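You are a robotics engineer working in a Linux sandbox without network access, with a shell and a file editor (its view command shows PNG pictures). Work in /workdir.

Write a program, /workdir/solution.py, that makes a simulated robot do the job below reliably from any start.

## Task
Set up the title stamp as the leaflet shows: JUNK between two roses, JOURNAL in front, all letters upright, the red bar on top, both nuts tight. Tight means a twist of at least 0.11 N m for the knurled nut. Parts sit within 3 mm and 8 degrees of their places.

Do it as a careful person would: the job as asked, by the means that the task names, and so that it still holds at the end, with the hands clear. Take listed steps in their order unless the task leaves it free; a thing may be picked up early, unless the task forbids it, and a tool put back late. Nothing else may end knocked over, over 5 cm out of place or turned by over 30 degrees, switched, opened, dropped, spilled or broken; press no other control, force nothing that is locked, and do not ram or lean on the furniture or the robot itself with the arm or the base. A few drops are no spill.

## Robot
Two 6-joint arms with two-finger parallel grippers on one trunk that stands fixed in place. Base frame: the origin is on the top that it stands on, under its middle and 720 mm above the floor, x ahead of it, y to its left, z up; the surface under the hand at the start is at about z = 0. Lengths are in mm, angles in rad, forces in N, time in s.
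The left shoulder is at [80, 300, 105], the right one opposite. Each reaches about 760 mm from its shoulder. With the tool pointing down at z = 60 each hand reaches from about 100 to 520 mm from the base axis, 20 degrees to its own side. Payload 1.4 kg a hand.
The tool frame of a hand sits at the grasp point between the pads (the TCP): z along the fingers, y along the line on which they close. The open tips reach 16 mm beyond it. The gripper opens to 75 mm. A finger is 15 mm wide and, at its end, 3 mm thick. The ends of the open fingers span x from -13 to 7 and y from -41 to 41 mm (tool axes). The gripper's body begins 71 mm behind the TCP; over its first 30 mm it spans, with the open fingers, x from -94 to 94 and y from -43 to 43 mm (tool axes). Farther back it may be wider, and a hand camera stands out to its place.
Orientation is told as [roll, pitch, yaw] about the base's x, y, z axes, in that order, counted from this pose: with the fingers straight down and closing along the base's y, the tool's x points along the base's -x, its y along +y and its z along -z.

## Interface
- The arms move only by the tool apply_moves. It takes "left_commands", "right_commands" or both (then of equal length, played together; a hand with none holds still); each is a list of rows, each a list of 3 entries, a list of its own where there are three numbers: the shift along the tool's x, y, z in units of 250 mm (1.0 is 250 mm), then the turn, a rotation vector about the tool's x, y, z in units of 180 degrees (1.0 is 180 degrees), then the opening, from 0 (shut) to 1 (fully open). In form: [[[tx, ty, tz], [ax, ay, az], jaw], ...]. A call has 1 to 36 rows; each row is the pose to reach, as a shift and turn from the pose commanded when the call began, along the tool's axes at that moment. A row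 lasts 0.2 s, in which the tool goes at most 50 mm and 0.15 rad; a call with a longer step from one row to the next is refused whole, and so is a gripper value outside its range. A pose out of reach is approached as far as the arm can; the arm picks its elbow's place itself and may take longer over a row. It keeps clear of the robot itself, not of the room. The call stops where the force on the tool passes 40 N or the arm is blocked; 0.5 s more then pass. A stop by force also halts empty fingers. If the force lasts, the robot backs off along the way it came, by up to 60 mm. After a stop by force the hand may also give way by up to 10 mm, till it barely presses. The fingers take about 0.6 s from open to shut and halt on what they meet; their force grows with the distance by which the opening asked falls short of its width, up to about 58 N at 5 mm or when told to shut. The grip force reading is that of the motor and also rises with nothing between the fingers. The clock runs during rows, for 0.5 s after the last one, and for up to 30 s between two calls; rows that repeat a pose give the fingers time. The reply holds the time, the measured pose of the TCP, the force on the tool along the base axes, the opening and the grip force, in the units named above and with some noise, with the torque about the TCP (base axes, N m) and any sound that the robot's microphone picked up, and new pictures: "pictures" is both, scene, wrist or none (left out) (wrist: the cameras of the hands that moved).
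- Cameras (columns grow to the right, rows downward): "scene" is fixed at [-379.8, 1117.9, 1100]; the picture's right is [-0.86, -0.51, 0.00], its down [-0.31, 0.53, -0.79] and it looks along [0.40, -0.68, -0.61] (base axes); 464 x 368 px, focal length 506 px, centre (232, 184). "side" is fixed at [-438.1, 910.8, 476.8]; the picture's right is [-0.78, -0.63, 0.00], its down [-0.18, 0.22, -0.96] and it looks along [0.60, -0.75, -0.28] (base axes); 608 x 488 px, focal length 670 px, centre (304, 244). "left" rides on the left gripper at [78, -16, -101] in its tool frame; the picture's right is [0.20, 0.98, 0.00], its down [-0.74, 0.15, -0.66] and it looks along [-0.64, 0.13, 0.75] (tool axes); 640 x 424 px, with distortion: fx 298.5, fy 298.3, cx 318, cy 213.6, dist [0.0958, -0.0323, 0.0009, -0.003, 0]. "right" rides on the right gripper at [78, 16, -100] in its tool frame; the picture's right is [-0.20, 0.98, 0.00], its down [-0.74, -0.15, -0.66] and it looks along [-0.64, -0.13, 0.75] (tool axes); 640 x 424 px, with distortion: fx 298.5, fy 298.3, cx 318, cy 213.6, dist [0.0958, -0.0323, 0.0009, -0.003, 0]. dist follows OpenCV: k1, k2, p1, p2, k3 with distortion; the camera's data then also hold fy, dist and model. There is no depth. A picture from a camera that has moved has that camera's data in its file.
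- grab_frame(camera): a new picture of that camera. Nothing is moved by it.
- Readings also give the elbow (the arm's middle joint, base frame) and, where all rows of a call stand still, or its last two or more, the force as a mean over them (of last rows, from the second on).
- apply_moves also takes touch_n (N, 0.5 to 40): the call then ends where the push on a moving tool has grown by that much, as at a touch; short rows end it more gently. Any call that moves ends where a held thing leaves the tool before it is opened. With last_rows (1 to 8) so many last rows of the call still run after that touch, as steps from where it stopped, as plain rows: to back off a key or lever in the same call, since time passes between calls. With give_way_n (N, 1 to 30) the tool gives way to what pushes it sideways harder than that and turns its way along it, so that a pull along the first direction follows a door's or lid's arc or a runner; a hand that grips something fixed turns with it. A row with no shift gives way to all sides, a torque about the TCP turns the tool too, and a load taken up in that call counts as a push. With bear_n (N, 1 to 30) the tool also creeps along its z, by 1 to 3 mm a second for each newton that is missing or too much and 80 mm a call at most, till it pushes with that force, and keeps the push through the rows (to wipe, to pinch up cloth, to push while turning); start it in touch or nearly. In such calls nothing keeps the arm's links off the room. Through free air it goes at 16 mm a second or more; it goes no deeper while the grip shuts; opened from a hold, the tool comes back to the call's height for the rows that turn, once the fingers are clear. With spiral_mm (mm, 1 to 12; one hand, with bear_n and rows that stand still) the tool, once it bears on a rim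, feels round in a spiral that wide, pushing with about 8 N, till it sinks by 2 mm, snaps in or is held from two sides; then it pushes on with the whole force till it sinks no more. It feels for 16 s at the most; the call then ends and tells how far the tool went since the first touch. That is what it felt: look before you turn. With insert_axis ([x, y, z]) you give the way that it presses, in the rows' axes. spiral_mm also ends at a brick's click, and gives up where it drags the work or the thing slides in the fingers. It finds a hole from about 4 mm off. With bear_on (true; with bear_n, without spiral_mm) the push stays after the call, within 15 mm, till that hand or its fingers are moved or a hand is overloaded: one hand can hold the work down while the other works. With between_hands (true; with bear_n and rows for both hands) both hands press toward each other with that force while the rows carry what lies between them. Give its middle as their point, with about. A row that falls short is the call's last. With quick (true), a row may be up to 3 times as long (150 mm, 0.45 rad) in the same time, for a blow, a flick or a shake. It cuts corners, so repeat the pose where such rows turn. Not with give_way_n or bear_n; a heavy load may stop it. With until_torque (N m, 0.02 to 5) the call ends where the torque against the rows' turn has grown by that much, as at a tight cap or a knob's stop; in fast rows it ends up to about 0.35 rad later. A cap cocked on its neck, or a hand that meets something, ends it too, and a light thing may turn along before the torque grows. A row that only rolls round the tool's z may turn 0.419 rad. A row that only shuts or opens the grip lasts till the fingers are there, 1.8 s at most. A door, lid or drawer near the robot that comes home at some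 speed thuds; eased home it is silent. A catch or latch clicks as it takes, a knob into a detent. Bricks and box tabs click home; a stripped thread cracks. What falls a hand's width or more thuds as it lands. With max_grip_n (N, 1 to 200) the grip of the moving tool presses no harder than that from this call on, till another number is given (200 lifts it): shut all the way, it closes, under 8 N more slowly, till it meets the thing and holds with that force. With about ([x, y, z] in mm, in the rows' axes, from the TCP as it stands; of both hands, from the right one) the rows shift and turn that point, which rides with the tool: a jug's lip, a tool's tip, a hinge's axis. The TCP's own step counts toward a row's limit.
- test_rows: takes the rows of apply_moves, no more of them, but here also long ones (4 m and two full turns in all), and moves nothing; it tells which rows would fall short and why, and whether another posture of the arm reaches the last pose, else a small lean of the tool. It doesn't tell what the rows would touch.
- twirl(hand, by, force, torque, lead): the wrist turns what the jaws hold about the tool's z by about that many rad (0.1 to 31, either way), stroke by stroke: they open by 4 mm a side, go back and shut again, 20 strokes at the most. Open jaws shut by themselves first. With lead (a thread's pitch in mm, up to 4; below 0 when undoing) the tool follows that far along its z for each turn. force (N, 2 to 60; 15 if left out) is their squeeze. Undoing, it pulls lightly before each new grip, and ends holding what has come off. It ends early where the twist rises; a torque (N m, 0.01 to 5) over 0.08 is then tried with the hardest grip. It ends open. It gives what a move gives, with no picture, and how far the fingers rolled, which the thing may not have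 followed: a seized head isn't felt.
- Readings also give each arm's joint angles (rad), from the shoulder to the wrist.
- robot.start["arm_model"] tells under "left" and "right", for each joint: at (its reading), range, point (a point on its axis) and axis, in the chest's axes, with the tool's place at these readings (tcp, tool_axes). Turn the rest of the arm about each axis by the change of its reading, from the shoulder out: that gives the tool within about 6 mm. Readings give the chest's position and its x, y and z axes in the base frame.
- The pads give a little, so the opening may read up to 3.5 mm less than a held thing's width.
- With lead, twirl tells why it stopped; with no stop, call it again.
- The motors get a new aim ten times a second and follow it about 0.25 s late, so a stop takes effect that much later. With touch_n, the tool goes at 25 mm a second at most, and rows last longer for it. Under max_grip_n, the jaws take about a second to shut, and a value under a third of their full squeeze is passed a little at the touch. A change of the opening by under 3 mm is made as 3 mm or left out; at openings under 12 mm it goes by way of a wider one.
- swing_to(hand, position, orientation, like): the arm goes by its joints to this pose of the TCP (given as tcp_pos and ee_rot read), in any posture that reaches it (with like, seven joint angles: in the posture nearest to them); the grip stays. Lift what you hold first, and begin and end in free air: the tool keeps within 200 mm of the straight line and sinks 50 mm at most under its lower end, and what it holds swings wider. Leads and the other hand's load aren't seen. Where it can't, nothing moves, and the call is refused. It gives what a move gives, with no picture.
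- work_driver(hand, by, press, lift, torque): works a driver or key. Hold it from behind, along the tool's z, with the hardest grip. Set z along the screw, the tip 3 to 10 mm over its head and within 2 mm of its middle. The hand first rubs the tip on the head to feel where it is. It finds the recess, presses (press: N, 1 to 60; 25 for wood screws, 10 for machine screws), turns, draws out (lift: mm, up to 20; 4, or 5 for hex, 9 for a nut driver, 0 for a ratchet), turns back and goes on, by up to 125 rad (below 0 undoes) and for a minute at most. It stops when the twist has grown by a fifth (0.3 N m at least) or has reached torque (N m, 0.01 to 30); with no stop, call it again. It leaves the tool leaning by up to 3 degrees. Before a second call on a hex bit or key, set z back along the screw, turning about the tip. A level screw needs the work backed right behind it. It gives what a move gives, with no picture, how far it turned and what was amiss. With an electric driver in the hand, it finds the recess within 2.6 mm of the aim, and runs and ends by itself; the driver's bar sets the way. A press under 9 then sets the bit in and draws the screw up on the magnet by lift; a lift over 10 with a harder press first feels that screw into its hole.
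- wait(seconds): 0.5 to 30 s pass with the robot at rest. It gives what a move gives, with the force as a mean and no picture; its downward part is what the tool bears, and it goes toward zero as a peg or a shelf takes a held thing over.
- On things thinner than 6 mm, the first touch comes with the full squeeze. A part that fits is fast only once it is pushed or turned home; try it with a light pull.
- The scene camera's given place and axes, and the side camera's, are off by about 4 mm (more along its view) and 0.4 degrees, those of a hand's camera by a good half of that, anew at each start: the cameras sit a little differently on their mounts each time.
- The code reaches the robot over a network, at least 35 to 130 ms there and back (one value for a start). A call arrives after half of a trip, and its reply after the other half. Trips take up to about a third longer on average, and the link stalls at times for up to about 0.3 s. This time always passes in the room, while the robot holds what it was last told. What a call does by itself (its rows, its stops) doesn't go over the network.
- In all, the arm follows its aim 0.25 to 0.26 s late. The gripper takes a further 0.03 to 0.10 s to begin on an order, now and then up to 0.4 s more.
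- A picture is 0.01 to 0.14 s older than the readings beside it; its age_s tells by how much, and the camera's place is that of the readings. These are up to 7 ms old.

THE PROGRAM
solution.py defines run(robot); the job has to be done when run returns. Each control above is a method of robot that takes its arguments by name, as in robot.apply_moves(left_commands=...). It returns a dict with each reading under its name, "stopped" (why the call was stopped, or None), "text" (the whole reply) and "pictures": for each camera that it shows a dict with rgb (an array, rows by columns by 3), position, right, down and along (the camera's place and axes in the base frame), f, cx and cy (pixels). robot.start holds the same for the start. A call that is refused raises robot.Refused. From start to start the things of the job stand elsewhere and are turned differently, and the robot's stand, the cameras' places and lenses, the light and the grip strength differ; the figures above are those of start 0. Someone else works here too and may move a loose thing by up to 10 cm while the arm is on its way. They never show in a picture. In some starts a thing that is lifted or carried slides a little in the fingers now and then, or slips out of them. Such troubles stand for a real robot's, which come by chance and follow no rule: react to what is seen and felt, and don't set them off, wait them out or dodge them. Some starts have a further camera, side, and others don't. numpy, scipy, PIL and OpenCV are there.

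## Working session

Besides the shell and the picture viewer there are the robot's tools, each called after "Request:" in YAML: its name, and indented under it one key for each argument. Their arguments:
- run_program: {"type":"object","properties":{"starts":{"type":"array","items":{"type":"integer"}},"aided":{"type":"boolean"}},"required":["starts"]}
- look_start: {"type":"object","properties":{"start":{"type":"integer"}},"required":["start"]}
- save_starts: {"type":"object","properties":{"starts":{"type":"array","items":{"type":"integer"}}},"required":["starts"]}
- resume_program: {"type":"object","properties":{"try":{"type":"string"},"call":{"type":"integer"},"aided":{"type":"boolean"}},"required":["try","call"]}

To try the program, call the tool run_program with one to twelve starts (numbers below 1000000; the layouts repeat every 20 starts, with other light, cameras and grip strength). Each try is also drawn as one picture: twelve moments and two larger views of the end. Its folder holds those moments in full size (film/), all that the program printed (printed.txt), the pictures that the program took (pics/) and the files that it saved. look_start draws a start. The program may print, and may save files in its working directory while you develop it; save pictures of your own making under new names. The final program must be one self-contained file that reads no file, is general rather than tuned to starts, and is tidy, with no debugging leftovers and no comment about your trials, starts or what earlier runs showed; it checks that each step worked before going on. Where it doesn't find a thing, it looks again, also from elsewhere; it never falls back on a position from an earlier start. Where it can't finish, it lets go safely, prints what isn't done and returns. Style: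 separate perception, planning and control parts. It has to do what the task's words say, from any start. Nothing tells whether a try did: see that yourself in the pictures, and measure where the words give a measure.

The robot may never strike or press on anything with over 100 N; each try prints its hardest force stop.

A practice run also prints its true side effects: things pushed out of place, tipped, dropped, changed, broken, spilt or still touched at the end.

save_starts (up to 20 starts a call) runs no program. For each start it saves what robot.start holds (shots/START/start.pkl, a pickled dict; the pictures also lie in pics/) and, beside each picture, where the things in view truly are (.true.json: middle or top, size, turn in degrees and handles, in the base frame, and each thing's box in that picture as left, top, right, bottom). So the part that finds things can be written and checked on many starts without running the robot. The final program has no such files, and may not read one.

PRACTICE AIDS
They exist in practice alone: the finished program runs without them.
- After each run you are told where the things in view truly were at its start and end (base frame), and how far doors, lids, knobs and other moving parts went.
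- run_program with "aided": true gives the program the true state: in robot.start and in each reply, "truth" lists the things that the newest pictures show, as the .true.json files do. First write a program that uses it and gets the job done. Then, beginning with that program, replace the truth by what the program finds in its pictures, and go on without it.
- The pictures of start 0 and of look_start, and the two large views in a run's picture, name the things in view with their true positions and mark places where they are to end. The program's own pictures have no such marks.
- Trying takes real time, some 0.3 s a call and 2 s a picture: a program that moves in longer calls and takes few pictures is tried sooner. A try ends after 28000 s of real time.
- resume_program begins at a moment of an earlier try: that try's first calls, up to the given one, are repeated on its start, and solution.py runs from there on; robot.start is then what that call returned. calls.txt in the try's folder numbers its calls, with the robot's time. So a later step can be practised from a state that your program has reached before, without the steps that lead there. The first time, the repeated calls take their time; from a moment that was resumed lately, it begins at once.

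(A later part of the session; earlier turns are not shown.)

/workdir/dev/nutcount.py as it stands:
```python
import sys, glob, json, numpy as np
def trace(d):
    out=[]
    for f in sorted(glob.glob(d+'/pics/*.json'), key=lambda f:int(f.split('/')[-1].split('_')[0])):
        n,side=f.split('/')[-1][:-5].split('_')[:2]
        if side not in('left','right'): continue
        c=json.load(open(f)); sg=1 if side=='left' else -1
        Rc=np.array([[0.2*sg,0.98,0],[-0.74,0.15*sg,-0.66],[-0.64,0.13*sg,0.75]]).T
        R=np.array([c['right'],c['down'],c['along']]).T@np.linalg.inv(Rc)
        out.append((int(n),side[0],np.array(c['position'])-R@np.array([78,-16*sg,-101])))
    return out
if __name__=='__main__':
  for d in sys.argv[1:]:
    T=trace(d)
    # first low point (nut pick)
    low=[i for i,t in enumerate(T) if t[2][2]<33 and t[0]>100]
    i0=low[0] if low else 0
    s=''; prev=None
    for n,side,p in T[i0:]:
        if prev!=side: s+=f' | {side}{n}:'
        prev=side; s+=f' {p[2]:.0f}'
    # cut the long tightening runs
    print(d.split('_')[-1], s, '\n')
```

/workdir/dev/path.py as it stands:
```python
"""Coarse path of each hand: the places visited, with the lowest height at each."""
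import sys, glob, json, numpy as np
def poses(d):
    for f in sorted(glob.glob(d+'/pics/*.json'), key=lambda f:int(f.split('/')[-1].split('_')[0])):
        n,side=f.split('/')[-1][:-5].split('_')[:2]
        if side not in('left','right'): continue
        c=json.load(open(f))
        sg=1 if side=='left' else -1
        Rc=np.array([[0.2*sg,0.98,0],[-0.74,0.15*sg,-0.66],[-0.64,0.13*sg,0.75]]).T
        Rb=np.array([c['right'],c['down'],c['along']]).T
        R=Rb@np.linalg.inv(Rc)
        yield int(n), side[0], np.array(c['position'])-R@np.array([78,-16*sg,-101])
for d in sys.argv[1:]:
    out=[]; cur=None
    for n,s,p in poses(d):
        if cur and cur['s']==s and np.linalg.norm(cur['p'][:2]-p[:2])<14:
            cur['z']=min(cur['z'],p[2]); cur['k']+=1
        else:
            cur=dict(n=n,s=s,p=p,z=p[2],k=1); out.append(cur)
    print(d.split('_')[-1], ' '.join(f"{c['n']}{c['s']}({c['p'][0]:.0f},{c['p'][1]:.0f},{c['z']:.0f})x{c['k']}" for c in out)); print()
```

View /workdir/dev/out/s1135.png

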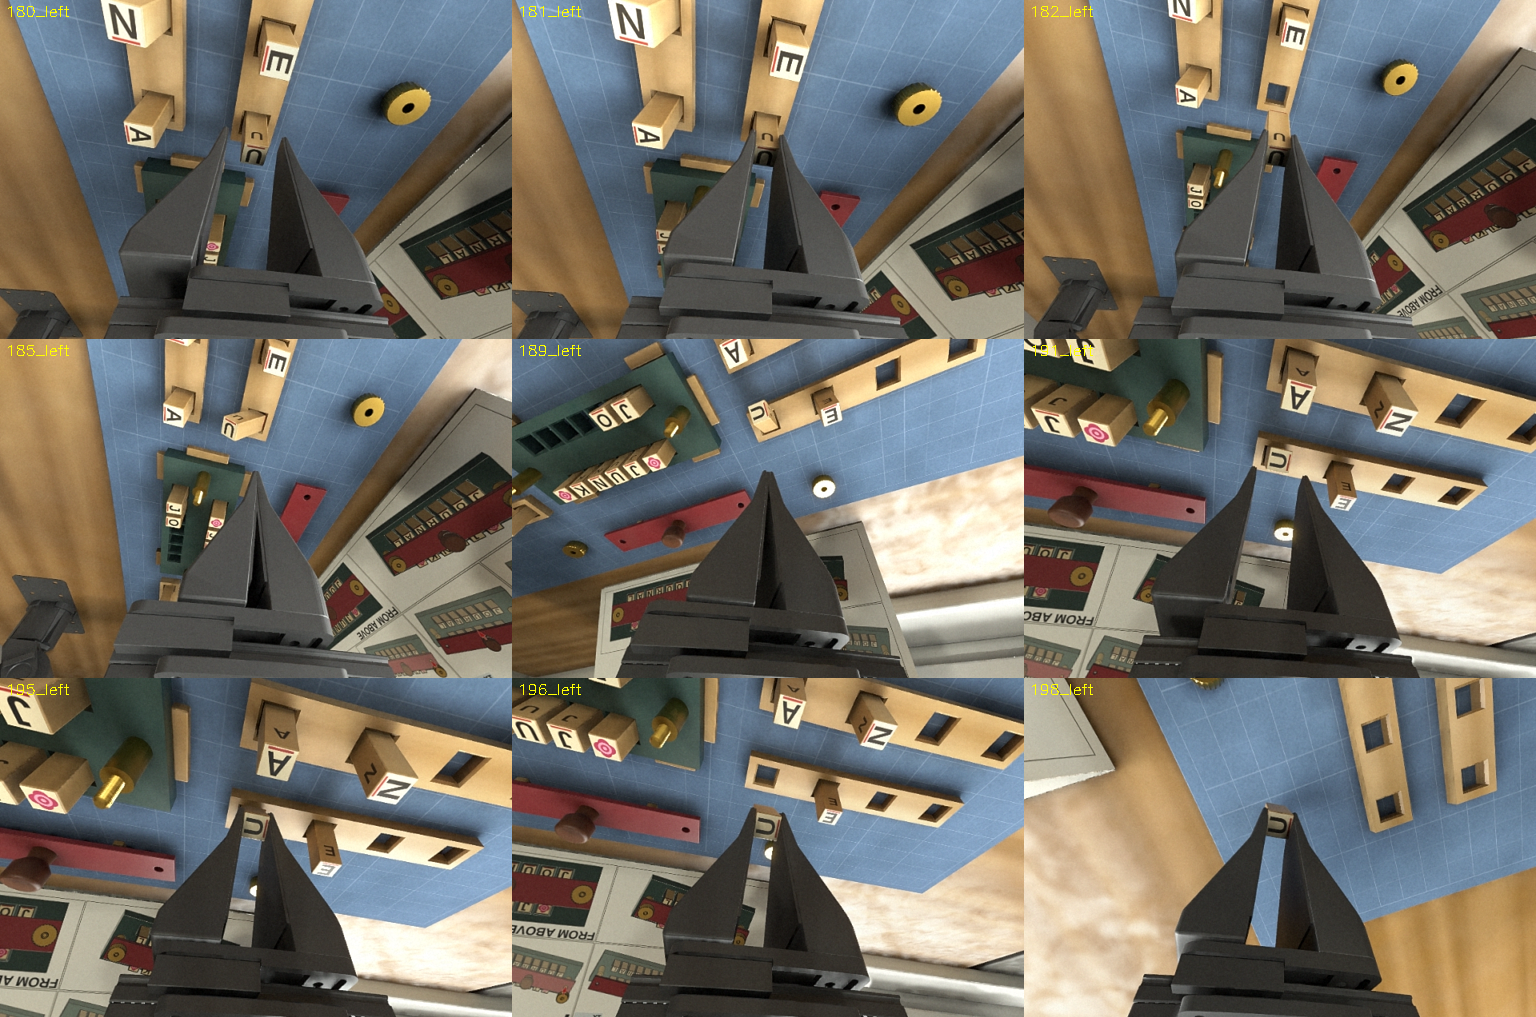

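Request:
run_program:
  starts: [1140,1141,1142,1143,1144,1145,1146,1147,1148,1149]

```text
start 1140: the program ran to its end; ended at 691 s after 382 calls; force stops 0; side effects: none; picture: runs/039_start1140/film.png
truly, at the start (base frame, mm): rose stamp middle [310.0, 325.0, 27.0], turned -90.0 degrees; letter j stamp middle [250.0, 325.0, 27.0], turned -90.0 degrees; letter u stamp middle [250.0, -265.0, 27.0], turned 0.0 degrees; letter n stamp middle [250.0, 225.0, 27.0], turned 0.0 degrees; letter k stamp middle [310.0, -265.0, 27.0], turned -90.0 degrees; rose stamp middle [250.0, -165.0, 27.0], turned -180.0 degrees; letter j stamp middle [250.0, -215.0, 27.0], turned -90.0 degrees; letter o stamp middle [250.0, 275.0, 27.0], turned -90.0 degrees; letter u stamp middle [310.0, 175.0, 27.0], turned -180.0 degrees; letter r stamp middle [310.0, -115.0, 27.0], turned -90.0 degrees; letter n stamp middle [310.0, 275.0, 27.0], turned 0.0 degrees; letter a stamp middle [250.0, 175.0, 27.0], turned -90.0 degrees; letter l stamp middle [310.0, -165.0, 27.0], turned -90.0 degrees; pressure bar middle [385.0, 30.0, 31.0], turned -90.0 degrees; knurled nut middle [380.0, 186.0, 12.0], turned -90.0 degrees; knurled nut middle [380.0, -126.0, 12.0], turned -90.0 degrees
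truly, at the end (base frame, mm): rose stamp middle [296.0, 77.0, 27.0], turned -90.0 degrees; letter j stamp middle [254.0, 87.0, 27.0], turned -90.0 degrees; letter u stamp middle [296.0, 40.0, 27.0], turned -90.0 degrees; letter n stamp middle [296.0, 20.0, 27.0], turned -90.0 degrees; letter k stamp middle [296.0, 1.0, 27.0], turned -90.0 degrees; rose stamp middle [296.0, -17.0, 27.0], turned -90.0 degrees; letter j stamp middle [296.0, 58.0, 27.0], turned -90.0 degrees; letter o stamp middle [254.0, 68.0, 27.0], turned -90.0 degrees; letter u stamp middle [254.0, 49.0, 27.0], turned -90.0 degrees; letter r stamp middle [254.0, 30.0, 27.0], turned -90.0 degrees; letter n stamp middle [254.0, 11.0, 27.0], turned -90.0 degrees; letter a stamp middle [254.0, -8.0, 27.0], turned -90.0 degrees; letter l stamp middle [254.0, -27.0, 27.0], turned -90.0 degrees; pressure bar middle [275.0, 29.0, 65.0], turned -90.0 degrees; knurled nut middle [275.0, 112.0, 59.0], turned -128.0 degrees; knurled nut middle [275.0, -52.0, 59.0], turned -36.0 degrees
The title stamp is set up.

start 1141: the program ran to its end; ended at 714 s after 398 calls; force stops 0; side effects: none; picture: runs/039_start1141/film.png
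truly, at the start (base frame, mm): rose stamp middle [310.0, 325.0, 27.0], turned -90.0 degrees; letter j stamp middle [250.0, 325.0, 27.0], turned -90.0 degrees; letter u stamp middle [250.0, -265.0, 27.0], turned 0.0 degrees; letter n stamp middle [250.0, 225.0, 27.0], turned 0.0 degrees; letter k stamp middle [310.0, -265.0, 27.0], turned -90.0 degrees; rose stamp middle [250.0, -165.0, 27.0], turned -180.0 degrees; letter j stamp middle [250.0, -215.0, 27.0], turned -90.0 degrees; letter o stamp middle [250.0, 275.0, 27.0], turned -90.0 degrees; letter u stamp middle [310.0, 175.0, 27.0], turned -180.0 degrees; letter r stamp middle [310.0, -115.0, 27.0], turned -90.0 degrees; letter n stamp middle [310.0, 275.0, 27.0], turned 0.0 degrees; letter a stamp middle [250.0, 175.0, 27.0], turned -90.0 degrees; letter l stamp middle [310.0, -165.0, 27.0], turned -90.0 degrees; pressure bar middle [385.0, 30.0, 31.0], turned -90.0 degrees; knurled nut middle [380.0, 186.0, 12.0], turned -90.0 degrees; knurled nut middle [380.0, -126.0, 12.0], turned -90.0 degrees
truly, at the end (base frame, mm): rose stamp middle [296.0, 78.0, 27.0], turned -90.0 degrees; letter j stamp middle [254.0, 87.0, 27.0], turned -90.0 degrees; letter u stamp middle [296.0, 40.0, 27.0], turned -90.0 degrees; letter n stamp middle [296.0, 21.0, 27.0], turned -90.0 degrees; letter k stamp middle [296.0, 2.0, 27.0], turned -90.0 degrees; rose stamp middle [296.0, -17.0, 27.0], turned -90.0 degrees; letter j stamp middle [296.0, 59.0, 27.0], turned -90.0 degrees; letter o stamp middle [254.0, 68.0, 27.0], turned -90.0 degrees; letter u stamp middle [254.0, 49.0, 27.0], turned -90.0 degrees; letter r stamp middle [254.0, 30.0, 27.0], turned -90.0 degrees; letter n stamp middle [254.0, 11.0, 27.0], turned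 -90.0 degrees; letter a stamp middle [254.0, -8.0, 27.0], turned -90.0 degrees; letter l stamp middle [254.0, -27.0, 27.0], turned -90.0 degrees; pressure bar middle [275.0, 31.0, 65.0], turned -90.0 degrees; knurled nut middle [274.0, 113.0, 59.0], turned -125.0 degrees; knurled nut middle [274.0, -51.0, 59.0], turned -65.0 degrees
The title stamp is set up.

start 1142: the program ran to its end; ended at 709 s after 389 calls; force stops 0; side effects: none; picture: runs/039_start1142/film.png
truly, at the start (base frame, mm): rose stamp middle [310.0, 275.0, 27.0], turned -90.0 degrees; letter j stamp middle [250.0, 275.0, 27.0], turned -90.0 degrees; letter u stamp middle [250.0, -315.0, 27.0], turned 0.0 degrees; letter n stamp middle [250.0, 175.0, 27.0], turned 0.0 degrees; letter k stamp middle [310.0, -315.0, 27.0], turned -90.0 degrees; rose stamp middle [250.0, -215.0, 27.0], turned -180.0 degrees; letter j stamp middle [250.0, -265.0, 27.0], turned -90.0 degrees; letter o stamp middle [250.0, 225.0, 27.0], turned -90.0 degrees; letter u stamp middle [310.0, 125.0, 27.0], turned -180.0 degrees; letter r stamp middle [310.0, -165.0, 27.0], turned -90.0 degrees; letter n stamp middle [310.0, 225.0, 27.0], turned 0.0 degrees; letter a stamp middle [250.0, 125.0, 27.0], turned -90.0 degrees; letter l stamp middle [310.0, -215.0, 27.0], turned -90.0 degrees; pressure bar middle [385.0, -20.0, 31.0], turned -90.0 degrees; knurled nut middle [372.0, 118.0, 12.0], turned -57.0 degrees; knurled nut middle [380.0, -176.0, 12.0], turned -90.0 degrees
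truly, at the end (base frame, mm): rose stamp middle [296.0, 27.0, 27.0], turned 180.0 degrees; letter j stamp middle [254.0, 37.0, 27.0], turned -90.0 degrees; letter u stamp middle [296.0, -11.0, 27.0], turned -90.0 degrees; letter n stamp middle [296.0, -30.0, 27.0], turned -90.0 degrees; letter k stamp middle [296.0, -49.0, 27.0], turned -90.0 degrees; rose stamp middle [296.0, -68.0, 27.0], turned 180.0 degrees; letter j stamp middle [296.0, 8.0, 27.0], turned -90.0 degrees; letter o stamp middle [254.0, 18.0, 27.0], turned -90.0 degrees; letter u stamp middle [254.0, -1.0, 27.0], turned -90.0 degrees; letter r stamp middle [254.0, -20.0, 27.0], turned -90.0 degrees; letter n stamp middle [254.0, -39.0, 27.0], turned -90.0 degrees; letter a stamp middle [254.0, -58.0, 27.0], turned -90.0 degrees; letter l stamp middle [254.0, -77.0, 27.0], turned -90.0 degrees; pressure bar middle [274.0, -21.0, 65.0], turned -90.0 degrees; knurled nut middle [276.0, 62.0, 59.0], turned -86.0 degrees; knurled nut middle [274.0, -102.0, 59.0], turned -85.0 degrees
The title stamp is set up.

start 1143: the program ran to its end; ended at 766 s after 430 calls; force stops 0; side effects: none; picture: runs/039_start1143/film.png
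truly, at the start (base frame, mm): rose stamp middle [310.0, 225.0, 27.0], turned -90.0 degrees; letter j stamp middle [250.0, 225.0, 27.0], turned -90.0 degrees; letter u stamp middle [250.0, -365.0, 27.0], turned 0.0 degrees; letter n stamp middle [250.0, 125.0, 27.0], turned 0.0 degrees; letter k stamp middle [310.0, -365.0, 27.0], turned -90.0 degrees; rose stamp middle [250.0, -265.0, 27.0], turned -180.0 degrees; letter j stamp middle [250.0, -315.0, 27.0], turned -90.0 degrees; letter o stamp middle [250.0, 175.0, 27.0], turned -90.0 degrees; letter u stamp middle [310.0, 75.0, 27.0], turned -180.0 degrees; letter r stamp middle [310.0, -215.0, 27.0], turned -90.0 degrees; letter n stamp middle [310.0, 175.0, 27.0], turned 0.0 degrees; letter a stamp middle [250.0, 75.0, 27.0], turned -90.0 degrees; letter l stamp middle [310.0, -265.0, 27.0], turned -90.0 degrees; pressure bar middle [385.0, -70.0, 31.0], turned -90.0 degrees; knurled nut middle [380.0, 86.0, 12.0], turned -90.0 degrees; knurled nut middle [380.0, -226.0, 12.0], turned -90.0 degrees
truly, at the end (base frame, mm): rose stamp middle [296.0, -23.0, 27.0], turned 180.0 degrees; letter j stamp middle [253.0, -13.0, 27.0], turned -90.0 degrees; letter u stamp middle [254.0, -51.0, 27.0], turned -90.0 degrees; letter n stamp middle [296.0, -80.0, 27.0], turned -90.0 degrees; letter k stamp middle [295.0, -99.0, 27.0], turned -90.0 degrees; rose stamp middle [296.0, -118.0, 27.0], turned 180.0 degrees; letter j stamp middle [296.0, -41.0, 27.0], turned -90.0 degrees; letter o stamp middle [253.0, -32.0, 27.0], turned -90.0 degrees; letter u stamp middle [295.0, -60.0, 27.0], turned -90.0 degrees; letter r stamp middle [254.0, -70.0, 27.0], turned -90.0 degrees; letter n stamp middle [253.0, -89.0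, 27.0], turned -90.0 degrees; letter a stamp middle [254.0, -108.0, 27.0], turned -90.0 degrees; letter l stamp middle [254.0, -128.0, 27.0], turned -90.0 degrees; pressure bar middle [274.0, -71.0, 65.0], turned -90.0 degrees; knurled nut middle [275.0, 12.0, 59.0], turned -90.0 degrees; knurled nut middle [274.0, -152.0, 59.0], turned -66.0 degrees
The title stamp is set up.

start 1144: the program ran to its end; ended at 705 s after 409 calls; force stops 0; side effects: none; picture: runs/039_start1144/film.png
truly, at the start (base frame, mm): rose stamp middle [310.0, 275.0, 27.0], turned -90.0 degrees; letter j stamp middle [250.0, 275.0, 27.0], turned -90.0 degrees; letter u stamp middle [250.0, -315.0, 27.0], turned 0.0 degrees; letter n stamp middle [250.0, 175.0, 27.0], turned 0.0 degrees; letter k stamp middle [310.0, -315.0, 27.0], turned -90.0 degrees; rose stamp middle [250.0, -215.0, 27.0], turned -180.0 degrees; letter j stamp middle [250.0, -265.0, 27.0], turned -90.0 degrees; letter o stamp middle [250.0, 225.0, 27.0], turned -90.0 degrees; letter u stamp middle [310.0, 125.0, 27.0], turned -180.0 degrees; letter r stamp middle [310.0, -165.0, 27.0], turned -90.0 degrees; letter n stamp middle [310.0, 225.0, 27.0], turned 0.0 degrees; letter a stamp middle [250.0, 125.0, 27.0], turned -90.0 degrees; letter l stamp middle [310.0, -215.0, 27.0], turned -90.0 degrees; pressure bar middle [385.0, -20.0, 31.0], turned -90.0 degrees; knurled nut middle [383.0, 122.0, 12.0], turned 96.0 degrees; knurled nut middle [380.0, -176.0, 12.0], turned -90.0 degrees
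truly, at the end (base frame, mm): rose stamp middle [296.0, 28.0, 27.0], turned 180.0 degrees; letter j stamp middle [296.0, 9.0, 27.0], turned -90.0 degrees; letter u stamp middle [254.0, -1.0, 27.0], turned -90.0 degrees; letter n stamp middle [296.0, -30.0, 27.0], turned -90.0 degrees; letter k stamp middle [296.0, -49.0, 27.0], turned -90.0 degrees; rose stamp middle [296.0, -67.0, 27.0], turned -90.0 degrees; letter j stamp middle [254.0, 37.0, 27.0], turned -90.0 degrees; letter o stamp middle [254.0, 18.0, 27.0], turned -90.0 degrees; letter u stamp middle [296.0, -11.0, 27.0], turned -90.0 degrees; letter r stamp middle [254.0, -20.0, 27.0], turned -90.0 degrees; letter n stamp middle [254.0, -39.0, 27.0], turned -90.0 degrees; letter a stamp middle [254.0, -58.0, 27.0], turned -90.0 degrees; letter l stamp middle [254.0, -77.0, 27.0], turned -90.0 degrees; pressure bar middle [275.0, -20.0, 65.0], turned -90.0 degrees; knurled nut middle [276.0, 62.0, 59.0], turned 91.0 degrees; knurled nut middle [275.0, -102.0, 59.0], turned -38.0 degrees
The title stamp is set up.

start 1145: the program ran to its end; ended at 724 s after 409 calls; force stops 0; side effects: none; picture: runs/039_start1145/film.png
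truly, at the start (base frame, mm): rose stamp middle [310.0, 275.0, 27.0], turned -90.0 degrees; letter j stamp middle [250.0, 275.0, 27.0], turned -90.0 degrees; letter u stamp middle [250.0, -315.0, 27.0], turned 0.0 degrees; letter n stamp middle [250.0, 175.0, 27.0], turned 0.0 degrees; letter k stamp middle [310.0, -315.0, 27.0], turned -90.0 degrees; rose stamp middle [250.0, -215.0, 27.0], turned -180.0 degrees; letter j stamp middle [250.0, -265.0, 27.0], turned -90.0 degrees; letter o stamp middle [250.0, 225.0, 27.0], turned -90.0 degrees; letter u stamp middle [310.0, 125.0, 27.0], turned -180.0 degrees; letter r stamp middle [310.0, -165.0, 27.0], turned -90.0 degrees; letter n stamp middle [310.0, 225.0, 27.0], turned 0.0 degrees; letter a stamp middle [250.0, 125.0, 27.0], turned -90.0 degrees; letter l stamp middle [310.0, -215.0, 27.0], turned -90.0 degrees; pressure bar middle [399.0, -112.0, 23.0], turned 60.0 degrees; knurled nut middle [383.0, 126.0, 12.0], turned -176.0 degrees; knurled nut middle [396.0, -187.0, 12.0], turned -179.0 degrees
truly, at the end (base frame, mm): rose stamp middle [296.0, 27.0, 27.0], turned 180.0 degrees; letter j stamp middle [254.0, 37.0, 27.0], turned -90.0 degrees; letter u stamp middle [296.0, -11.0, 27.0], turned -90.0 degrees; letter n stamp middle [254.0, -39.0, 27.0], turned -90.0 degrees; letter k stamp middle [296.0, -49.0, 27.0], turned -90.0 degrees; rose stamp middle [296.0, -68.0, 27.0], turned -180.0 degrees; letter j stamp middle [296.0, 8.0, 27.0], turned -90.0 degrees; letter o stamp middle [254.0, 18.0, 27.0], turned -90.0 degrees; letter u stamp middle [254.0, -1.0, 27.0], turned -90.0 degrees; letter r stamp middle [254.0, -20.0, 27.0], turned -90.0 degrees; letter n stamp middle [296.0, -30.0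, 27.0], turned -90.0 degrees; letter a stamp middle [254.0, -58.0, 27.0], turned -90.0 degrees; letter l stamp middle [254.0, -77.0, 27.0], turned -90.0 degrees; pressure bar middle [275.0, -20.0, 65.0], turned 90.0 degrees; knurled nut middle [276.0, 61.0, 59.0], turned 149.0 degrees; knurled nut middle [275.0, -103.0, 59.0], turned 113.0 degrees
The title stamp is set up.

start 1146: the program ran to its end; ended at 690 s after 387 calls; force stops 0; side effects: none; picture: runs/039_start1146/film.png
truly, at the start (base frame, mm): rose stamp middle [310.0, 175.0, 27.0], turned -90.0 degrees; letter j stamp middle [250.0, 175.0, 27.0], turned -90.0 degrees; letter u stamp middle [250.0, -415.0, 27.0], turned 0.0 degrees; letter n stamp middle [250.0, 75.0, 27.0], turned 0.0 degrees; letter k stamp middle [310.0, -415.0, 27.0], turned -90.0 degrees; rose stamp middle [250.0, -315.0, 27.0], turned -180.0 degrees; letter j stamp middle [250.0, -365.0, 27.0], turned -90.0 degrees; letter o stamp middle [250.0, 125.0, 27.0], turned -90.0 degrees; letter u stamp middle [310.0, 25.0, 27.0], turned -180.0 degrees; letter r stamp middle [310.0, -265.0, 27.0], turned -90.0 degrees; letter n stamp middle [310.0, 125.0, 27.0], turned 0.0 degrees; letter a stamp middle [250.0, 25.0, 27.0], turned -90.0 degrees; letter l stamp middle [310.0, -315.0, 27.0], turned -90.0 degrees; pressure bar middle [385.0, -120.0, 31.0], turned -90.0 degrees; knurled nut middle [360.0, 19.0, 12.0], turned -15.0 degrees; knurled nut middle [380.0, -276.0, 12.0], turned -90.0 degrees
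truly, at the end (base frame, mm): rose stamp middle [296.0, -73.0, 27.0], turned 180.0 degrees; letter j stamp middle [296.0, -92.0, 27.0], turned -90.0 degrees; letter u stamp middle [254.0, -101.0, 27.0], turned -90.0 degrees; letter n stamp middle [254.0, -139.0, 27.0], turned -90.0 degrees; letter k stamp middle [296.0, -149.0, 27.0], turned -90.0 degrees; rose stamp middle [296.0, -168.0, 27.0], turned -90.0 degrees; letter j stamp middle [254.0, -63.0, 27.0], turned -90.0 degrees; letter o stamp middle [254.0, -82.0, 27.0], turned -90.0 degrees; letter u stamp middle [296.0, -111.0, 27.0], turned -90.0 degrees; letter r stamp middle [254.0, -120.0, 27.0], turned -90.0 degrees; letter n stamp middle [296.0, -130.0, 27.0], turned -90.0 degrees; letter a stamp middle [254.0, -158.0, 27.0], turned -90.0 degrees; letter l stamp middle [254.0, -177.0, 27.0], turned -90.0 degrees; pressure bar middle [274.0, -120.0, 65.0], turned -90.0 degrees; knurled nut middle [274.0, -203.0, 59.0], turned 0.0 degrees; knurled nut middle [275.0, -39.0, 59.0], turned -37.0 degrees
The title stamp is set up.

start 1147: the program ran to its end; ended at 730 s after 425 calls; force stops 0; side effects: none; picture: runs/039_start1147/film.png
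truly, at the start (base frame, mm): rose stamp middle [310.0, 275.0, 27.0], turned -90.0 degrees; letter j stamp middle [250.0, 275.0, 27.0], turned -90.0 degrees; letter u stamp middle [250.0, -315.0, 27.0], turned 0.0 degrees; letter n stamp middle [250.0, 175.0, 27.0], turned 0.0 degrees; letter k stamp middle [310.0, -315.0, 27.0], turned -90.0 degrees; rose stamp middle [250.0, -215.0, 27.0], turned -180.0 degrees; letter j stamp middle [250.0, -265.0, 27.0], turned -90.0 degrees; letter o stamp middle [250.0, 225.0, 27.0], turned -90.0 degrees; letter u stamp middle [310.0, 125.0, 27.0], turned -180.0 degrees; letter r stamp middle [310.0, -165.0, 27.0], turned -90.0 degrees; letter n stamp middle [310.0, 225.0, 27.0], turned 0.0 degrees; letter a stamp middle [250.0, 125.0, 27.0], turned -90.0 degrees; letter l stamp middle [310.0, -215.0, 27.0], turned -90.0 degrees; pressure bar middle [397.0, 7.0, 31.0], turned 77.0 degrees; knurled nut middle [380.0, 136.0, 12.0], turned -90.0 degrees; knurled nut middle [380.0, -176.0, 12.0], turned -90.0 degrees
truly, at the end (base frame, mm): rose stamp middle [296.0, 27.0, 27.0], turned -180.0 degrees; letter j stamp middle [296.0, 8.0, 27.0], turned -90.0 degrees; letter u stamp middle [254.0, -1.0, 27.0], turned -90.0 degrees; letter n stamp middle [296.0, -30.0, 27.0], turned -90.0 degrees; letter k stamp middle [296.0, -49.0, 27.0], turned -90.0 degrees; rose stamp middle [296.0, -68.0, 27.0], turned -90.0 degrees; letter j stamp middle [254.0, 36.0, 27.0], turned -90.0 degrees; letter o stamp middle [254.0, 18.0, 27.0], turned -90.0 degrees; letter u stamp middle [296.0, -11.0, 27.0], turned -90.0 degrees; letter r stamp middle [254.0, -20.0, 27.0], turned -90.0 degrees; letter n stamp middle [254.0, -39.0, 27.0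], turned -90.0 degrees; letter a stamp middle [254.0, -58.0, 27.0], turned -90.0 degrees; letter l stamp middle [254.0, -77.0, 27.0], turned -90.0 degrees; pressure bar middle [275.0, -20.0, 65.0], turned 89.0 degrees; knurled nut middle [276.0, 61.0, 59.0], turned -158.0 degrees; knurled nut middle [275.0, -103.0, 59.0], turned -68.0 degrees
The title stamp is set up.

start 1148: the program ran to its end; ended at 689 s after 378 calls; force stops 0; side effects: none; picture: runs/039_start1148/film.png
truly, at the start (base frame, mm): rose stamp middle [310.0, 325.0, 27.0], turned -90.0 degrees; letter j stamp middle [271.0, 345.0, 27.0], turned -48.0 degrees; letter u stamp middle [250.0, -265.0, 27.0], turned 0.0 degrees; letter n stamp middle [250.0, 225.0, 27.0], turned 0.0 degrees; letter k stamp middle [310.0, -265.0, 27.0], turned -90.0 degrees; rose stamp middle [250.0, -165.0, 27.0], turned -180.0 degrees; letter j stamp middle [250.0, -215.0, 27.0], turned -90.0 degrees; letter o stamp middle [250.0, 275.0, 27.0], turned -90.0 degrees; letter u stamp middle [310.0, 175.0, 27.0], turned -180.0 degrees; letter r stamp middle [310.0, -115.0, 27.0], turned -90.0 degrees; letter n stamp middle [310.0, 275.0, 27.0], turned 0.0 degrees; letter a stamp middle [250.0, 175.0, 27.0], turned -90.0 degrees; letter l stamp middle [310.0, -165.0, 27.0], turned -90.0 degrees; pressure bar middle [386.0, 58.0, 31.0], turned -95.0 degrees; knurled nut middle [380.0, 186.0, 12.0], turned -90.0 degrees; knurled nut middle [366.0, -118.0, 12.0], turned 110.0 degrees
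truly, at the end (base frame, mm): rose stamp middle [296.0, 77.0, 27.0], turned -90.0 degrees; letter j stamp middle [254.0, 87.0, 27.0], turned -90.0 degrees; letter u stamp middle [296.0, 39.0, 27.0], turned -90.0 degrees; letter n stamp middle [296.0, 20.0, 27.0], turned -90.0 degrees; letter k stamp middle [296.0, 1.0, 27.0], turned -90.0 degrees; rose stamp middle [296.0, -18.0, 27.0], turned -90.0 degrees; letter j stamp middle [296.0, 58.0, 27.0], turned -90.0 degrees; letter o stamp middle [254.0, 68.0, 27.0], turned -90.0 degrees; letter u stamp middle [254.0, 49.0, 27.0], turned -90.0 degrees; letter r stamp middle [254.0, 30.0, 27.0], turned -90.0 degrees; letter n stamp middle [254.0, 11.0, 27.0], turned -90.0 degrees; letter a stamp middle [254.0, -8.0, 27.0], turned -90.0 degrees; letter l stamp middle [254.0, -27.0, 27.0], turned -90.0 degrees; pressure bar middle [274.0, 29.0, 65.0], turned -90.0 degrees; knurled nut middle [276.0, 112.0, 59.0], turned -127.0 degrees; knurled nut middle [274.0, -52.0, 59.0], turned 133.0 degrees
The title stamp is set up.

start 1149: the program ran to its end; ended at 704 s after 422 calls; force stops 0; side effects: none; picture: runs/039_start1149/film.png
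truly, at the start (base frame, mm): rose stamp middle [310.0, 275.0, 27.0], turned -90.0 degrees; letter j stamp middle [250.0, 275.0, 27.0], turned -90.0 degrees; letter u stamp middle [250.0, -315.0, 27.0], turned 0.0 degrees; letter n stamp middle [250.0, 175.0, 27.0], turned 0.0 degrees; letter k stamp middle [310.0, -315.0, 27.0], turned -90.0 degrees; rose stamp middle [250.0, -215.0, 27.0], turned -180.0 degrees; letter j stamp middle [250.0, -265.0, 27.0], turned -90.0 degrees; letter o stamp middle [250.0, 225.0, 27.0], turned -90.0 degrees; letter u stamp middle [310.0, 125.0, 27.0], turned -180.0 degrees; letter r stamp middle [310.0, -165.0, 27.0], turned -90.0 degrees; letter n stamp middle [310.0, 225.0, 27.0], turned 0.0 degrees; letter a stamp middle [250.0, 125.0, 27.0], turned -90.0 degrees; letter l stamp middle [310.0, -215.0, 27.0], turned -90.0 degrees; pressure bar middle [397.0, -125.0, 28.0], turned -76.0 degrees; knurled nut middle [380.0, 136.0, 12.0], turned -90.0 degrees; knurled nut middle [380.0, -176.0, 12.0], turned -90.0 degrees
truly, at the end (base frame, mm): rose stamp middle [296.0, 28.0, 27.0], turned 180.0 degrees; letter j stamp middle [296.0, 9.0, 27.0], turned -90.0 degrees; letter u stamp middle [254.0, -1.0, 27.0], turned -90.0 degrees; letter n stamp middle [296.0, -30.0, 27.0], turned -90.0 degrees; letter k stamp middle [296.0, -49.0, 27.0], turned -90.0 degrees; rose stamp middle [296.0, -67.0, 27.0], turned -90.0 degrees; letter j stamp middle [254.0, 37.0, 27.0], turned -90.0 degrees; letter o stamp middle [254.0, 18.0, 27.0], turned -90.0 degrees; letter u stamp middle [296.0, -11.0, 27.0], turned -90.0 degrees; letter r stamp middle [254.0, -20.0, 27.0], turned -90.0 degrees; letter n stamp middle [254.0, -39.0, 27.0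], turned -90.0 degrees; letter l stamp middle [254.0, -77.0, 27.0], turned -90.0 degrees; pressure bar middle [275.0, -19.0, 65.0], turned -90.0 degrees; knurled nut middle [276.0, 62.0, 59.0], turned -158.0 degrees; knurled nut middle [275.0, -102.0, 59.0], turned -38.0 degrees; letter m stamp middle [310.0, -265.0, 27.0], turned 180.0 degrees
The title stamp is set up.
```

```bash
cd /workdir; python3 dev/path.py runs/039_start114[0-9]; python3 dev/nutcount.py runs/039*
```

```text
start1140 0l(398,298,139)x1 0r(399,-298,130)x1 1l(269,112,147)x1 3r(270,-110,146)x1 5r(277,-147,130)x1 7r(276,-242,129)x1 8r(376,-106,129)x1 11l(375,33,127)x1 12l(377,162,129)x1 14l(276,203,130)x1 15l(277,303,130)x1 17l(305,326,52)x4 23l(292,83,52)x6 35r(250,-229,49)x5 41r(301,42,54)x6 59r(250,-271,51)x4 66r(207,-10,66)x3 73l(208,9,55)x5 80l(298,48,53)x4 87l(249,229,53)x4 92l(299,30,54)x4 100r(311,-275,49)x4 105r(298,-15,52)x4 111r(246,-170,53)x4 116r(300,-34,53)x6 127l(249,325,53)x4 131l(252,92,53)x5 138l(251,282,52)x5 144l(256,77,53)x5 157l(310,185,52)x6 165l(206,6,57)x7 175l(258,59,56)x5 183r(313,-129,51)x5 189r(259,12,53)x8 200l(306,277,52)x5 206l(257,20,54)x5 213l(250,184,53)x4 217l(257,2,54)x4 224r(312,-178,50)x5 229r(259,-44,52)x5 237l(272,69,130)x1 239r(274,-14,130)x1 241l(383,34,47)x7 250l(275,32,82)x8 260l(260,35,131)x1 268l(378,188,23)x4 272l(277,117,73)x29 350r(383,-131,24)x5 356r(279,-61,72)x28

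start1141 0l(398,298,132)x1 0r(400,-298,129)x1 1l(272,109,150)x1 3r(269,-107,150)x1 5r(281,-140,128)x1 6r(281,-241,129)x1 7r(377,-100,129)x1 10l(377,35,130)x1 11l(380,164,130)x1 13l(278,205,131)x1 15l(277,301,130)x1 17l(304,324,52)x4 23l(294,85,53)x5 34r(254,-224,52)x5 41r(299,58,56)x6 60r(255,-266,53)x4 68r(203,2,63)x3 75l(213,11,57)x5 82l(299,49,55)x5 90l(249,229,53)x4 95l(301,32,55)x5 104r(316,-273,53)x4 109r(300,0,54)x4 115r(248,-165,52)x4 120r(303,-20,55)x7 132l(248,326,53)x4 137l(254,93,54)x6 145l(253,280,52)x6 152l(259,78,56)x5 167l(311,183,53)x4 173l(208,8,57)x8 184l(258,58,55)x4 191r(316,-120,52)x7 199r(258,27,54)x6 208l(307,278,53)x5 213l(259,21,55)x4 219l(254,183,52)x4 223l(263,2,55)x7 233r(316,-168,55)x4 238r(260,-28,56)x7 248l(273,72,133)x1 250r(273,-4,132)x1 252l(384,36,46)x7 261l(276,36,85)x6 268l(380,188,24)x4 273l(277,117,74)x31 359r(382,-127,22)x4 363r(278,-49,75)x31

start1142 0l(401,298,112)x1 0r(398,-298,129)x1 1l(267,109,150)x1 3r(270,-113,150)x1 5r(275,-195,129)x1 7r(276,-291,128)x1 8r(377,-153,128)x1 10r(377,-24,128)x1 12l(373,100,132)x1 14l(274,141,130)x1 15l(274,244,130)x1 16l(306,273,52)x4 22l(290,21,52)x6 35r(251,-274,51)x4 40r(299,-5,55)x6 61r(251,-309,51)x4 68r(211,-3,55)x7 79r(299,-22,54)x7 91l(245,167,55)x4 96l(286,-42,56)x4 104r(309,-323,50)x4 109r(298,-60,53)x5 116r(249,-226,50)x4 121r(298,-80,51)x4 129l(248,272,53)x4 134l(247,24,55)x6 142l(247,217,53)x5 148l(244,5,53)x5 161l(304,120,54)x4 165l(188,-3,54)x8 177l(244,-16,53)x5 185r(309,-176,51)x5 190r(258,-34,53)x4 197l(307,221,53)x4 202l(244,-51,54)x4 207l(244,115,52)x5 213l(243,-71,53)x5 221r(310,-225,51)x4 225r(257,-90,52)x6 233r(275,9,129)x1 234r(274,-59,130)x1 235r(382,-24,44)x7 242r(274,-25,79)x12 258l(371,111,23)x5 263l(268,49,76)x34 349r(381,-180,23)x5 355r(275,-107,71)x37

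start1143 0l(397,299,131)x1 0r(399,-297,129)x1 1l(271,107,153)x1 3r(270,-111,152)x1 6r(271,-239,131)x1 8r(276,-336,128)x1 9r(377,-202,127)x1 11r(376,-76,127)x1 13l(376,66,128)x1 15l(277,111,133)x1 17l(276,202,132)x1 19l(300,224,51)x6 27l(296,-4,51)x12 48r(253,-322,49)x5 54r(297,-52,52)x10 74r(304,68,50)x5 81r(297,-73,49)x7 93l(246,133,51)x4 98l(301,-59,53)x7 109r(311,-372,48)x5 115r(297,-105,50)x10 128r(248,-273,52)x4 133r(298,-126,53)x10 147l(248,231,51)x5 153l(261,3,54)x6 161l(248,185,52)x5 166l(258,-17,55)x6 184r(253,-361,51)x4 191r(214,-18,53)x7 201r(254,-61,51)x8 211r(310,-223,51)x4 215r(254,-83,53)x8 226l(306,182,51)x6 234l(258,-75,54)x5 242r(254,61,52)x7 250r(256,-121,50)x10 262r(312,-270,49)x6 269r(255,-135,51)x5 275r(274,-38,127)x1 276r(272,-105,127)x1 277r(385,-68,47)x7 285r(270,-73,81)x8 299l(381,94,22)x6 305l(280,25,75)x46 400r(381,-223,23)x4 405r(277,-154,70)x31

start1144 0l(399,297,118)x1 0r(399,-297,129)x1 1l(272,111,146)x1 3r(265,-110,152)x1 5r(273,-185,130)x1 7r(276,-286,128)x1 8r(374,-143,127)x1 10r(373,-10,130)x1 12l(374,101,133)x1 14l(270,148,131)x1 16l(273,245,131)x1 18l(306,272,51)x5 25l(291,22,52)x11 41l(248,271,54)x7 50l(289,2,57)x4 73l(306,123,53)x5 80l(196,-0,59)x7 92l(290,-19,58)x5 100l(245,168,53)x5 106l(292,-37,55)x5 115r(313,-321,52)x6 122r(290,-42,52)x6 132r(242,-208,52)x4 137r(292,-63,52)x7 147r(248,-260,51)x4 152r(248,50,56)x5 160l(248,221,54)x4 165l(249,7,55)x6 182r(249,-311,54)x4 187r(197,-8,57)x8 200r(249,7,54)x6 208r(308,-160,50)x4 212r(246,-13,51)x8 224l(304,224,55)x4 228l(246,-48,59)x6 236l(246,116,54)x5 241l(249,-65,57)x6 250r(311,-213,52)x5 256r(247,-70,52)x8 267l(265,8,132)x1 269r(266,-46,131)x1 270r(379,-14,48)x5 276r(268,-9,84)x7 285r(254,-10,132)x1 287l(379,117,22)x4 291l(270,53,76)x38 379r(381,-172,21)x6 385r(270,-93,73)x27

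start1145 0l(398,297,132)x1 0r(396,-297,130)x1 1l(270,108,147)x1 3r(272,-107,148)x1 5r(275,-195,129)x1 7r(274,-289,129)x1 8r(377,-155,127)x1 10r(378,-25,127)x1 12l(377,112,129)x1 14l(277,154,128)x1 15l(275,249,130)x1 16l(303,276,52)x4 22l(299,38,54)x7 36r(246,-272,53)x5 42r(300,-2,54)x5 65r(247,-311,50)x4 72r(212,-29,51)x8 84r(300,-21,52)x8 102l(304,228,51)x5 108l(303,-23,54)x8 121r(307,-321,52)x4 126r(300,-60,53)x6 134r(250,-224,52)x4 139r(298,-79,52)x5 148l(248,277,51)x4 153l(255,42,51)x7 162l(253,229,54)x4 167l(261,24,55)x6 182l(313,131,55)x4 188l(206,14,55)x9 200l(261,3,55)x5 208r(310,-175,52)x4 212r(258,-30,53)x4 220l(248,180,52)x5 225l(261,-34,57)x5 232l(255,132,52)x4 236l(259,-53,54)x10 250r(309,-224,52)x4 254r(258,-88,53)x4 261l(273,19,130)x1 263r(275,-61,129)x1 264r(395,-116,33)x5 269r(276,-25,77)x11 283l(385,129,23)x4 288l(277,65,72)x35 372r(396,-189,22)x5 377r(278,-108,72)x35

start1146 0l(399,298,118)x1 0r(399,-296,129)x1 1l(271,111,151)x1 3r(269,-110,145)x1 5r(281,-287,130)x1 6r(274,-389,128)x1 7r(376,-252,130)x1 9r(375,-121,128)x1 10r(378,8,128)x1 13l(269,44,133)x1 14l(273,146,129)x1 18l(301,169,54)x4 23l(292,-75,57)x6 33l(251,170,54)x4 39l(288,-102,57)x5 59r(305,24,53)x4 64r(302,-120,51)x4 73l(302,118,55)x5 79l(294,-136,58)x8 92r(313,-414,51)x4 97r(303,-160,51)x10 112r(242,-314,52)x4 117r(302,-174,52)x4 124r(245,-363,52)x4 129r(251,-67,52)x4 136l(248,120,55)x5 142l(245,-94,57)x10 161r(248,-403,50)x4 167r(213,-5,54)x8 179r(260,-107,53)x5 186r(314,-270,51)x5 191r(262,-129,52)x6 200l(238,67,56)x6 207l(246,-149,59)x9 219r(258,18,53)x7 228r(260,-165,54)x8 238r(313,-320,52)x4 242r(261,-183,53)x4 248r(274,-89,129)x1 249r(272,-158,128)x1 250r(382,-123,47)x4 254r(276,-122,81)x6 262r(379,-273,21)x5 267r(282,-39,74)x39 355r(360,17,24)x8 364r(276,-202,71)x30

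start1147 0l(398,297,126)x1 0r(398,-297,130)x1 1l(267,109,147)x1 3r(275,-107,149)x1 5r(273,-191,129)x1 7r(273,-291,128)x1 8r(372,-151,127)x1 10r(374,-24,127)x1 12l(375,108,130)x1 14l(273,149,130)x1 16l(273,244,129)x1 18l(304,276,51)x5 25l(295,28,54)x5 34l(247,273,52)x5 40l(293,7,55)x6 58l(308,125,54)x4 64l(193,5,54)x9 79l(293,-15,57)x6 87l(247,173,55)x4 92l(293,-30,57)x7 104r(309,-318,51)x5 110r(295,-53,52)x9 123r(244,-214,51)x4 128r(296,-72,53)x5 136r(246,-266,52)x4 141r(253,40,54)x5 149l(248,225,52)x5 155l(250,13,55)x11 178r(248,-316,52)x5 184r(203,9,55)x9 198r(254,-5,55)x9 209r(309,-169,51)x6 216r(257,-23,54)x10 229l(307,224,51)x7 238l(250,-40,60)x6 246l(247,118,52)x6 252l(253,-62,55)x8 263r(308,-219,52)x4 268r(253,-82,53)x5 275l(270,12,135)x1 278r(270,-55,129)x1 279r(391,9,45)x6 286r(266,-20,79)x16 306l(380,133,26)x4 310l(275,58,76)x33 395r(382,-176,21)x6 401r(276,-104,73)x31

start1148 0l(398,298,132)x1 0r(398,-296,129)x1 1l(268,109,149)x1 3r(272,-113,150)x1 5r(275,-146,129)x1 7r(275,-240,130)x1 8r(377,-102,129)x1 11l(375,33,132)x1 12l(375,157,130)x1 14l(275,201,131)x1 16l(274,301,130)x1 17l(305,325,52)x4 23l(290,77,53)x5 33r(251,-223,49)x4 38r(301,47,54)x5 59r(248,-267,50)x4 67r(206,-5,65)x3 74l(202,3,55)x5 81l(292,43,53)x5 89l(247,226,53)x4 94l(292,25,54)x5 103r(309,-270,49)x4 108r(298,-9,52)x5 116r(243,-167,52)x4 121r(299,-29,53)x5 130l(271,344,52)x4 135l(251,86,54)x6 143l(247,275,52)x5 149l(250,72,53)x5 159l(306,179,51)x4 165l(199,0,57)x7 175l(251,52,55)x5 183r(311,-124,53)x4 188r(257,17,55)x4 194l(306,274,52)x5 200l(252,14,54)x5 207l(247,176,53)x4 211l(252,-6,57)x7 221r(310,-174,51)x5 227r(258,-36,53)x5 234l(268,66,133)x1 237r(273,-9,130)x1 239l(383,58,47)x6 246l(271,31,84)x6 254l(377,186,24)x4 258l(273,111,74)x33 341r(365,-120,23)x4 345r(276,-57,69)x34

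start1149 0l(399,296,131)x1 0r(398,-298,129)x1 1l(270,107,147)x1 3r(268,-111,152)x1 5r(274,-186,130)x1 7r(273,-290,129)x1 8r(373,-147,129)x1 10r(372,-16,131)x1 12l(374,109,129)x1 14l(274,150,131)x1 16l(275,246,132)x1 18l(305,274,52)x4 24l(297,32,53)x5 34l(251,279,52)x5 40l(293,8,55)x11 70l(312,130,53)x5 79l(199,10,55)x8 91l(296,-12,54)x6 100l(250,174,53)x4 105l(295,-29,54)x8 118r(311,-323,53)x4 123r(290,-48,55)x6 132r(242,-211,53)x4 137r(288,-67,53)x5 145r(247,-264,51)x4 150r(244,44,57)x4 157l(251,224,54)x5 163l(254,18,55)x9 184r(247,-316,52)x5 189r(194,-13,60)x7 201r(245,2,58)x6 209r(304,-165,53)x4 214r(244,-17,55)x8 225l(309,225,53)x4 229l(254,-37,55)x4 235l(251,128,51)x6 241l(256,-58,55)x6 250r(305,-214,52)x5 256r(246,-75,53)x6 265l(272,13,130)x1 267r(265,-49,133)x1 268r(390,-123,44)x6 275r(265,-13,84)x7 285l(380,136,22)x7 294l(276,59,74)x36 382r(378,-172,23)x7 389r(266,-97,74)x36

start1140  | l269: 24 23 45 99 87 86 85 77 104 97 79 77 78 76 77 77 77 77 77 75 75 74 75 75 75 75 74 73 74 73 74 100 | r350: 51 25 25 24 47 99 87 87 77 103 95 79 77 76 77 78 77 76 77 76 77 74 74 73 73 73 73 72 72 72 73 72 100 

start1141  | l270: 25 24 47 101 89 87 79 105 98 79 79 78 79 77 79 79 80 78 78 77 78 77 76 76 75 76 74 74 74 74 74 74 74 102 | r359: 49 23 22 45 97 85 87 76 100 99 81 76 80 81 76 81 81 82 79 79 80 79 78 79 78 78 77 77 76 76 76 75 76 76 104 

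start1142  | l259: 24 24 23 46 98 86 86 84 85 84 76 101 99 83 79 83 83 78 82 83 83 83 83 83 82 81 81 82 80 80 80 79 80 79 78 78 76 104 | r349: 49 23 23 23 46 98 87 85 85 85 85 86 85 77 102 95 79 75 76 77 75 77 74 75 76 76 75 75 76 74 74 74 74 73 73 73 74 73 71 72 72 99 

start1143  | l300: 23 22 26 25 50 100 104 91 88 88 89 89 88 89 80 107 95 80 78 81 80 76 81 79 81 80 80 80 79 77 80 80 80 78 79 79 77 76 78 79 77 76 77 76 75 76 76 77 76 78 105 | r400: 48 25 23 47 100 86 85 84 77 103 95 79 76 75 76 76 76 76 75 77 74 73 72 74 74 74 73 72 73 72 71 71 71 70 97 

start1144  | l288: 22 23 44 99 87 87 85 87 84 87 76 102 95 81 78 81 84 83 81 77 82 81 81 81 80 80 81 80 79 80 79 79 79 77 79 77 77 77 77 77 103 | r379: 51 22 23 22 21 46 96 85 84 84 75 101 98 79 77 80 78 79 79 78 77 78 77 78 76 76 75 75 75 74 74 73 100 

start1145  | r265: 33 35 35 58 102 98 97 98 97 96 97 96 77 111 129 | l283: 51 24 23 46 100 89 86 78 105 96 80 77 77 78 76 76 76 77 76 76 77 76 75 75 75 75 75 74 72 72 73 74 72 72 72 73 73 73 100 | r372: 49 23 22 22 45 98 87 84 85 83 84 76 101 97 80 78 73 78 75 76 76 77 76 76 76 75 76 76 75 75 74 75 73 73 72 73 72 73 73 100 

start1146  | r263: 23 22 21 45 98 85 86 85 85 82 86 84 76 103 96 80 77 79 81 77 78 78 80 77 77 79 79 78 78 78 77 77 76 77 77 76 76 75 75 75 74 75 103 51 26 25 24 25 28 28 52 101 101 89 88 79 104 96 79 74 77 78 74 76 77 77 77 77 76 76 75 75 75 75 74 73 73 71 73 72 99 

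start1147  | l307: 27 26 48 101 104 90 87 90 80 106 101 84 82 78 82 76 81 83 82 80 81 80 81 79 79 79 79 79 78 77 78 78 77 77 78 105 | r395: 50 21 21 24 24 47 99 86 87 86 86 87 77 103 98 80 79 73 80 75 79 80 80 78 77 78 79 76 76 76 76 75 74 74 74 74 100 

start1148  | l255: 24 24 46 100 88 87 78 103 99 82 80 75 80 76 79 80 79 79 79 79 78 78 77 77 76 78 76 76 76 77 75 75 75 75 74 103 | r341: 49 24 23 45 97 87 87 85 84 86 77 102 98 80 76 73 77 76 76 76 77 77 77 74 74 74 73 73 73 72 73 72 71 71 72 71 69 96 

start1149  | l286: 25 22 24 25 25 48 100 101 89 88 86 87 86 86 85 79 104 95 80 77 79 78 80 79 80 79 78 78 78 78 76 77 76 77 77 75 75 74 74 74 75 103 | r382: 51 24 23 24 24 24 48 99 101 87 87 86 88 77 102 98 79 78 78 79 77 79 80 80 78 78 79 79 78 76 78 78 78 76 77 77 76 75 74 74 75 74 101 
```

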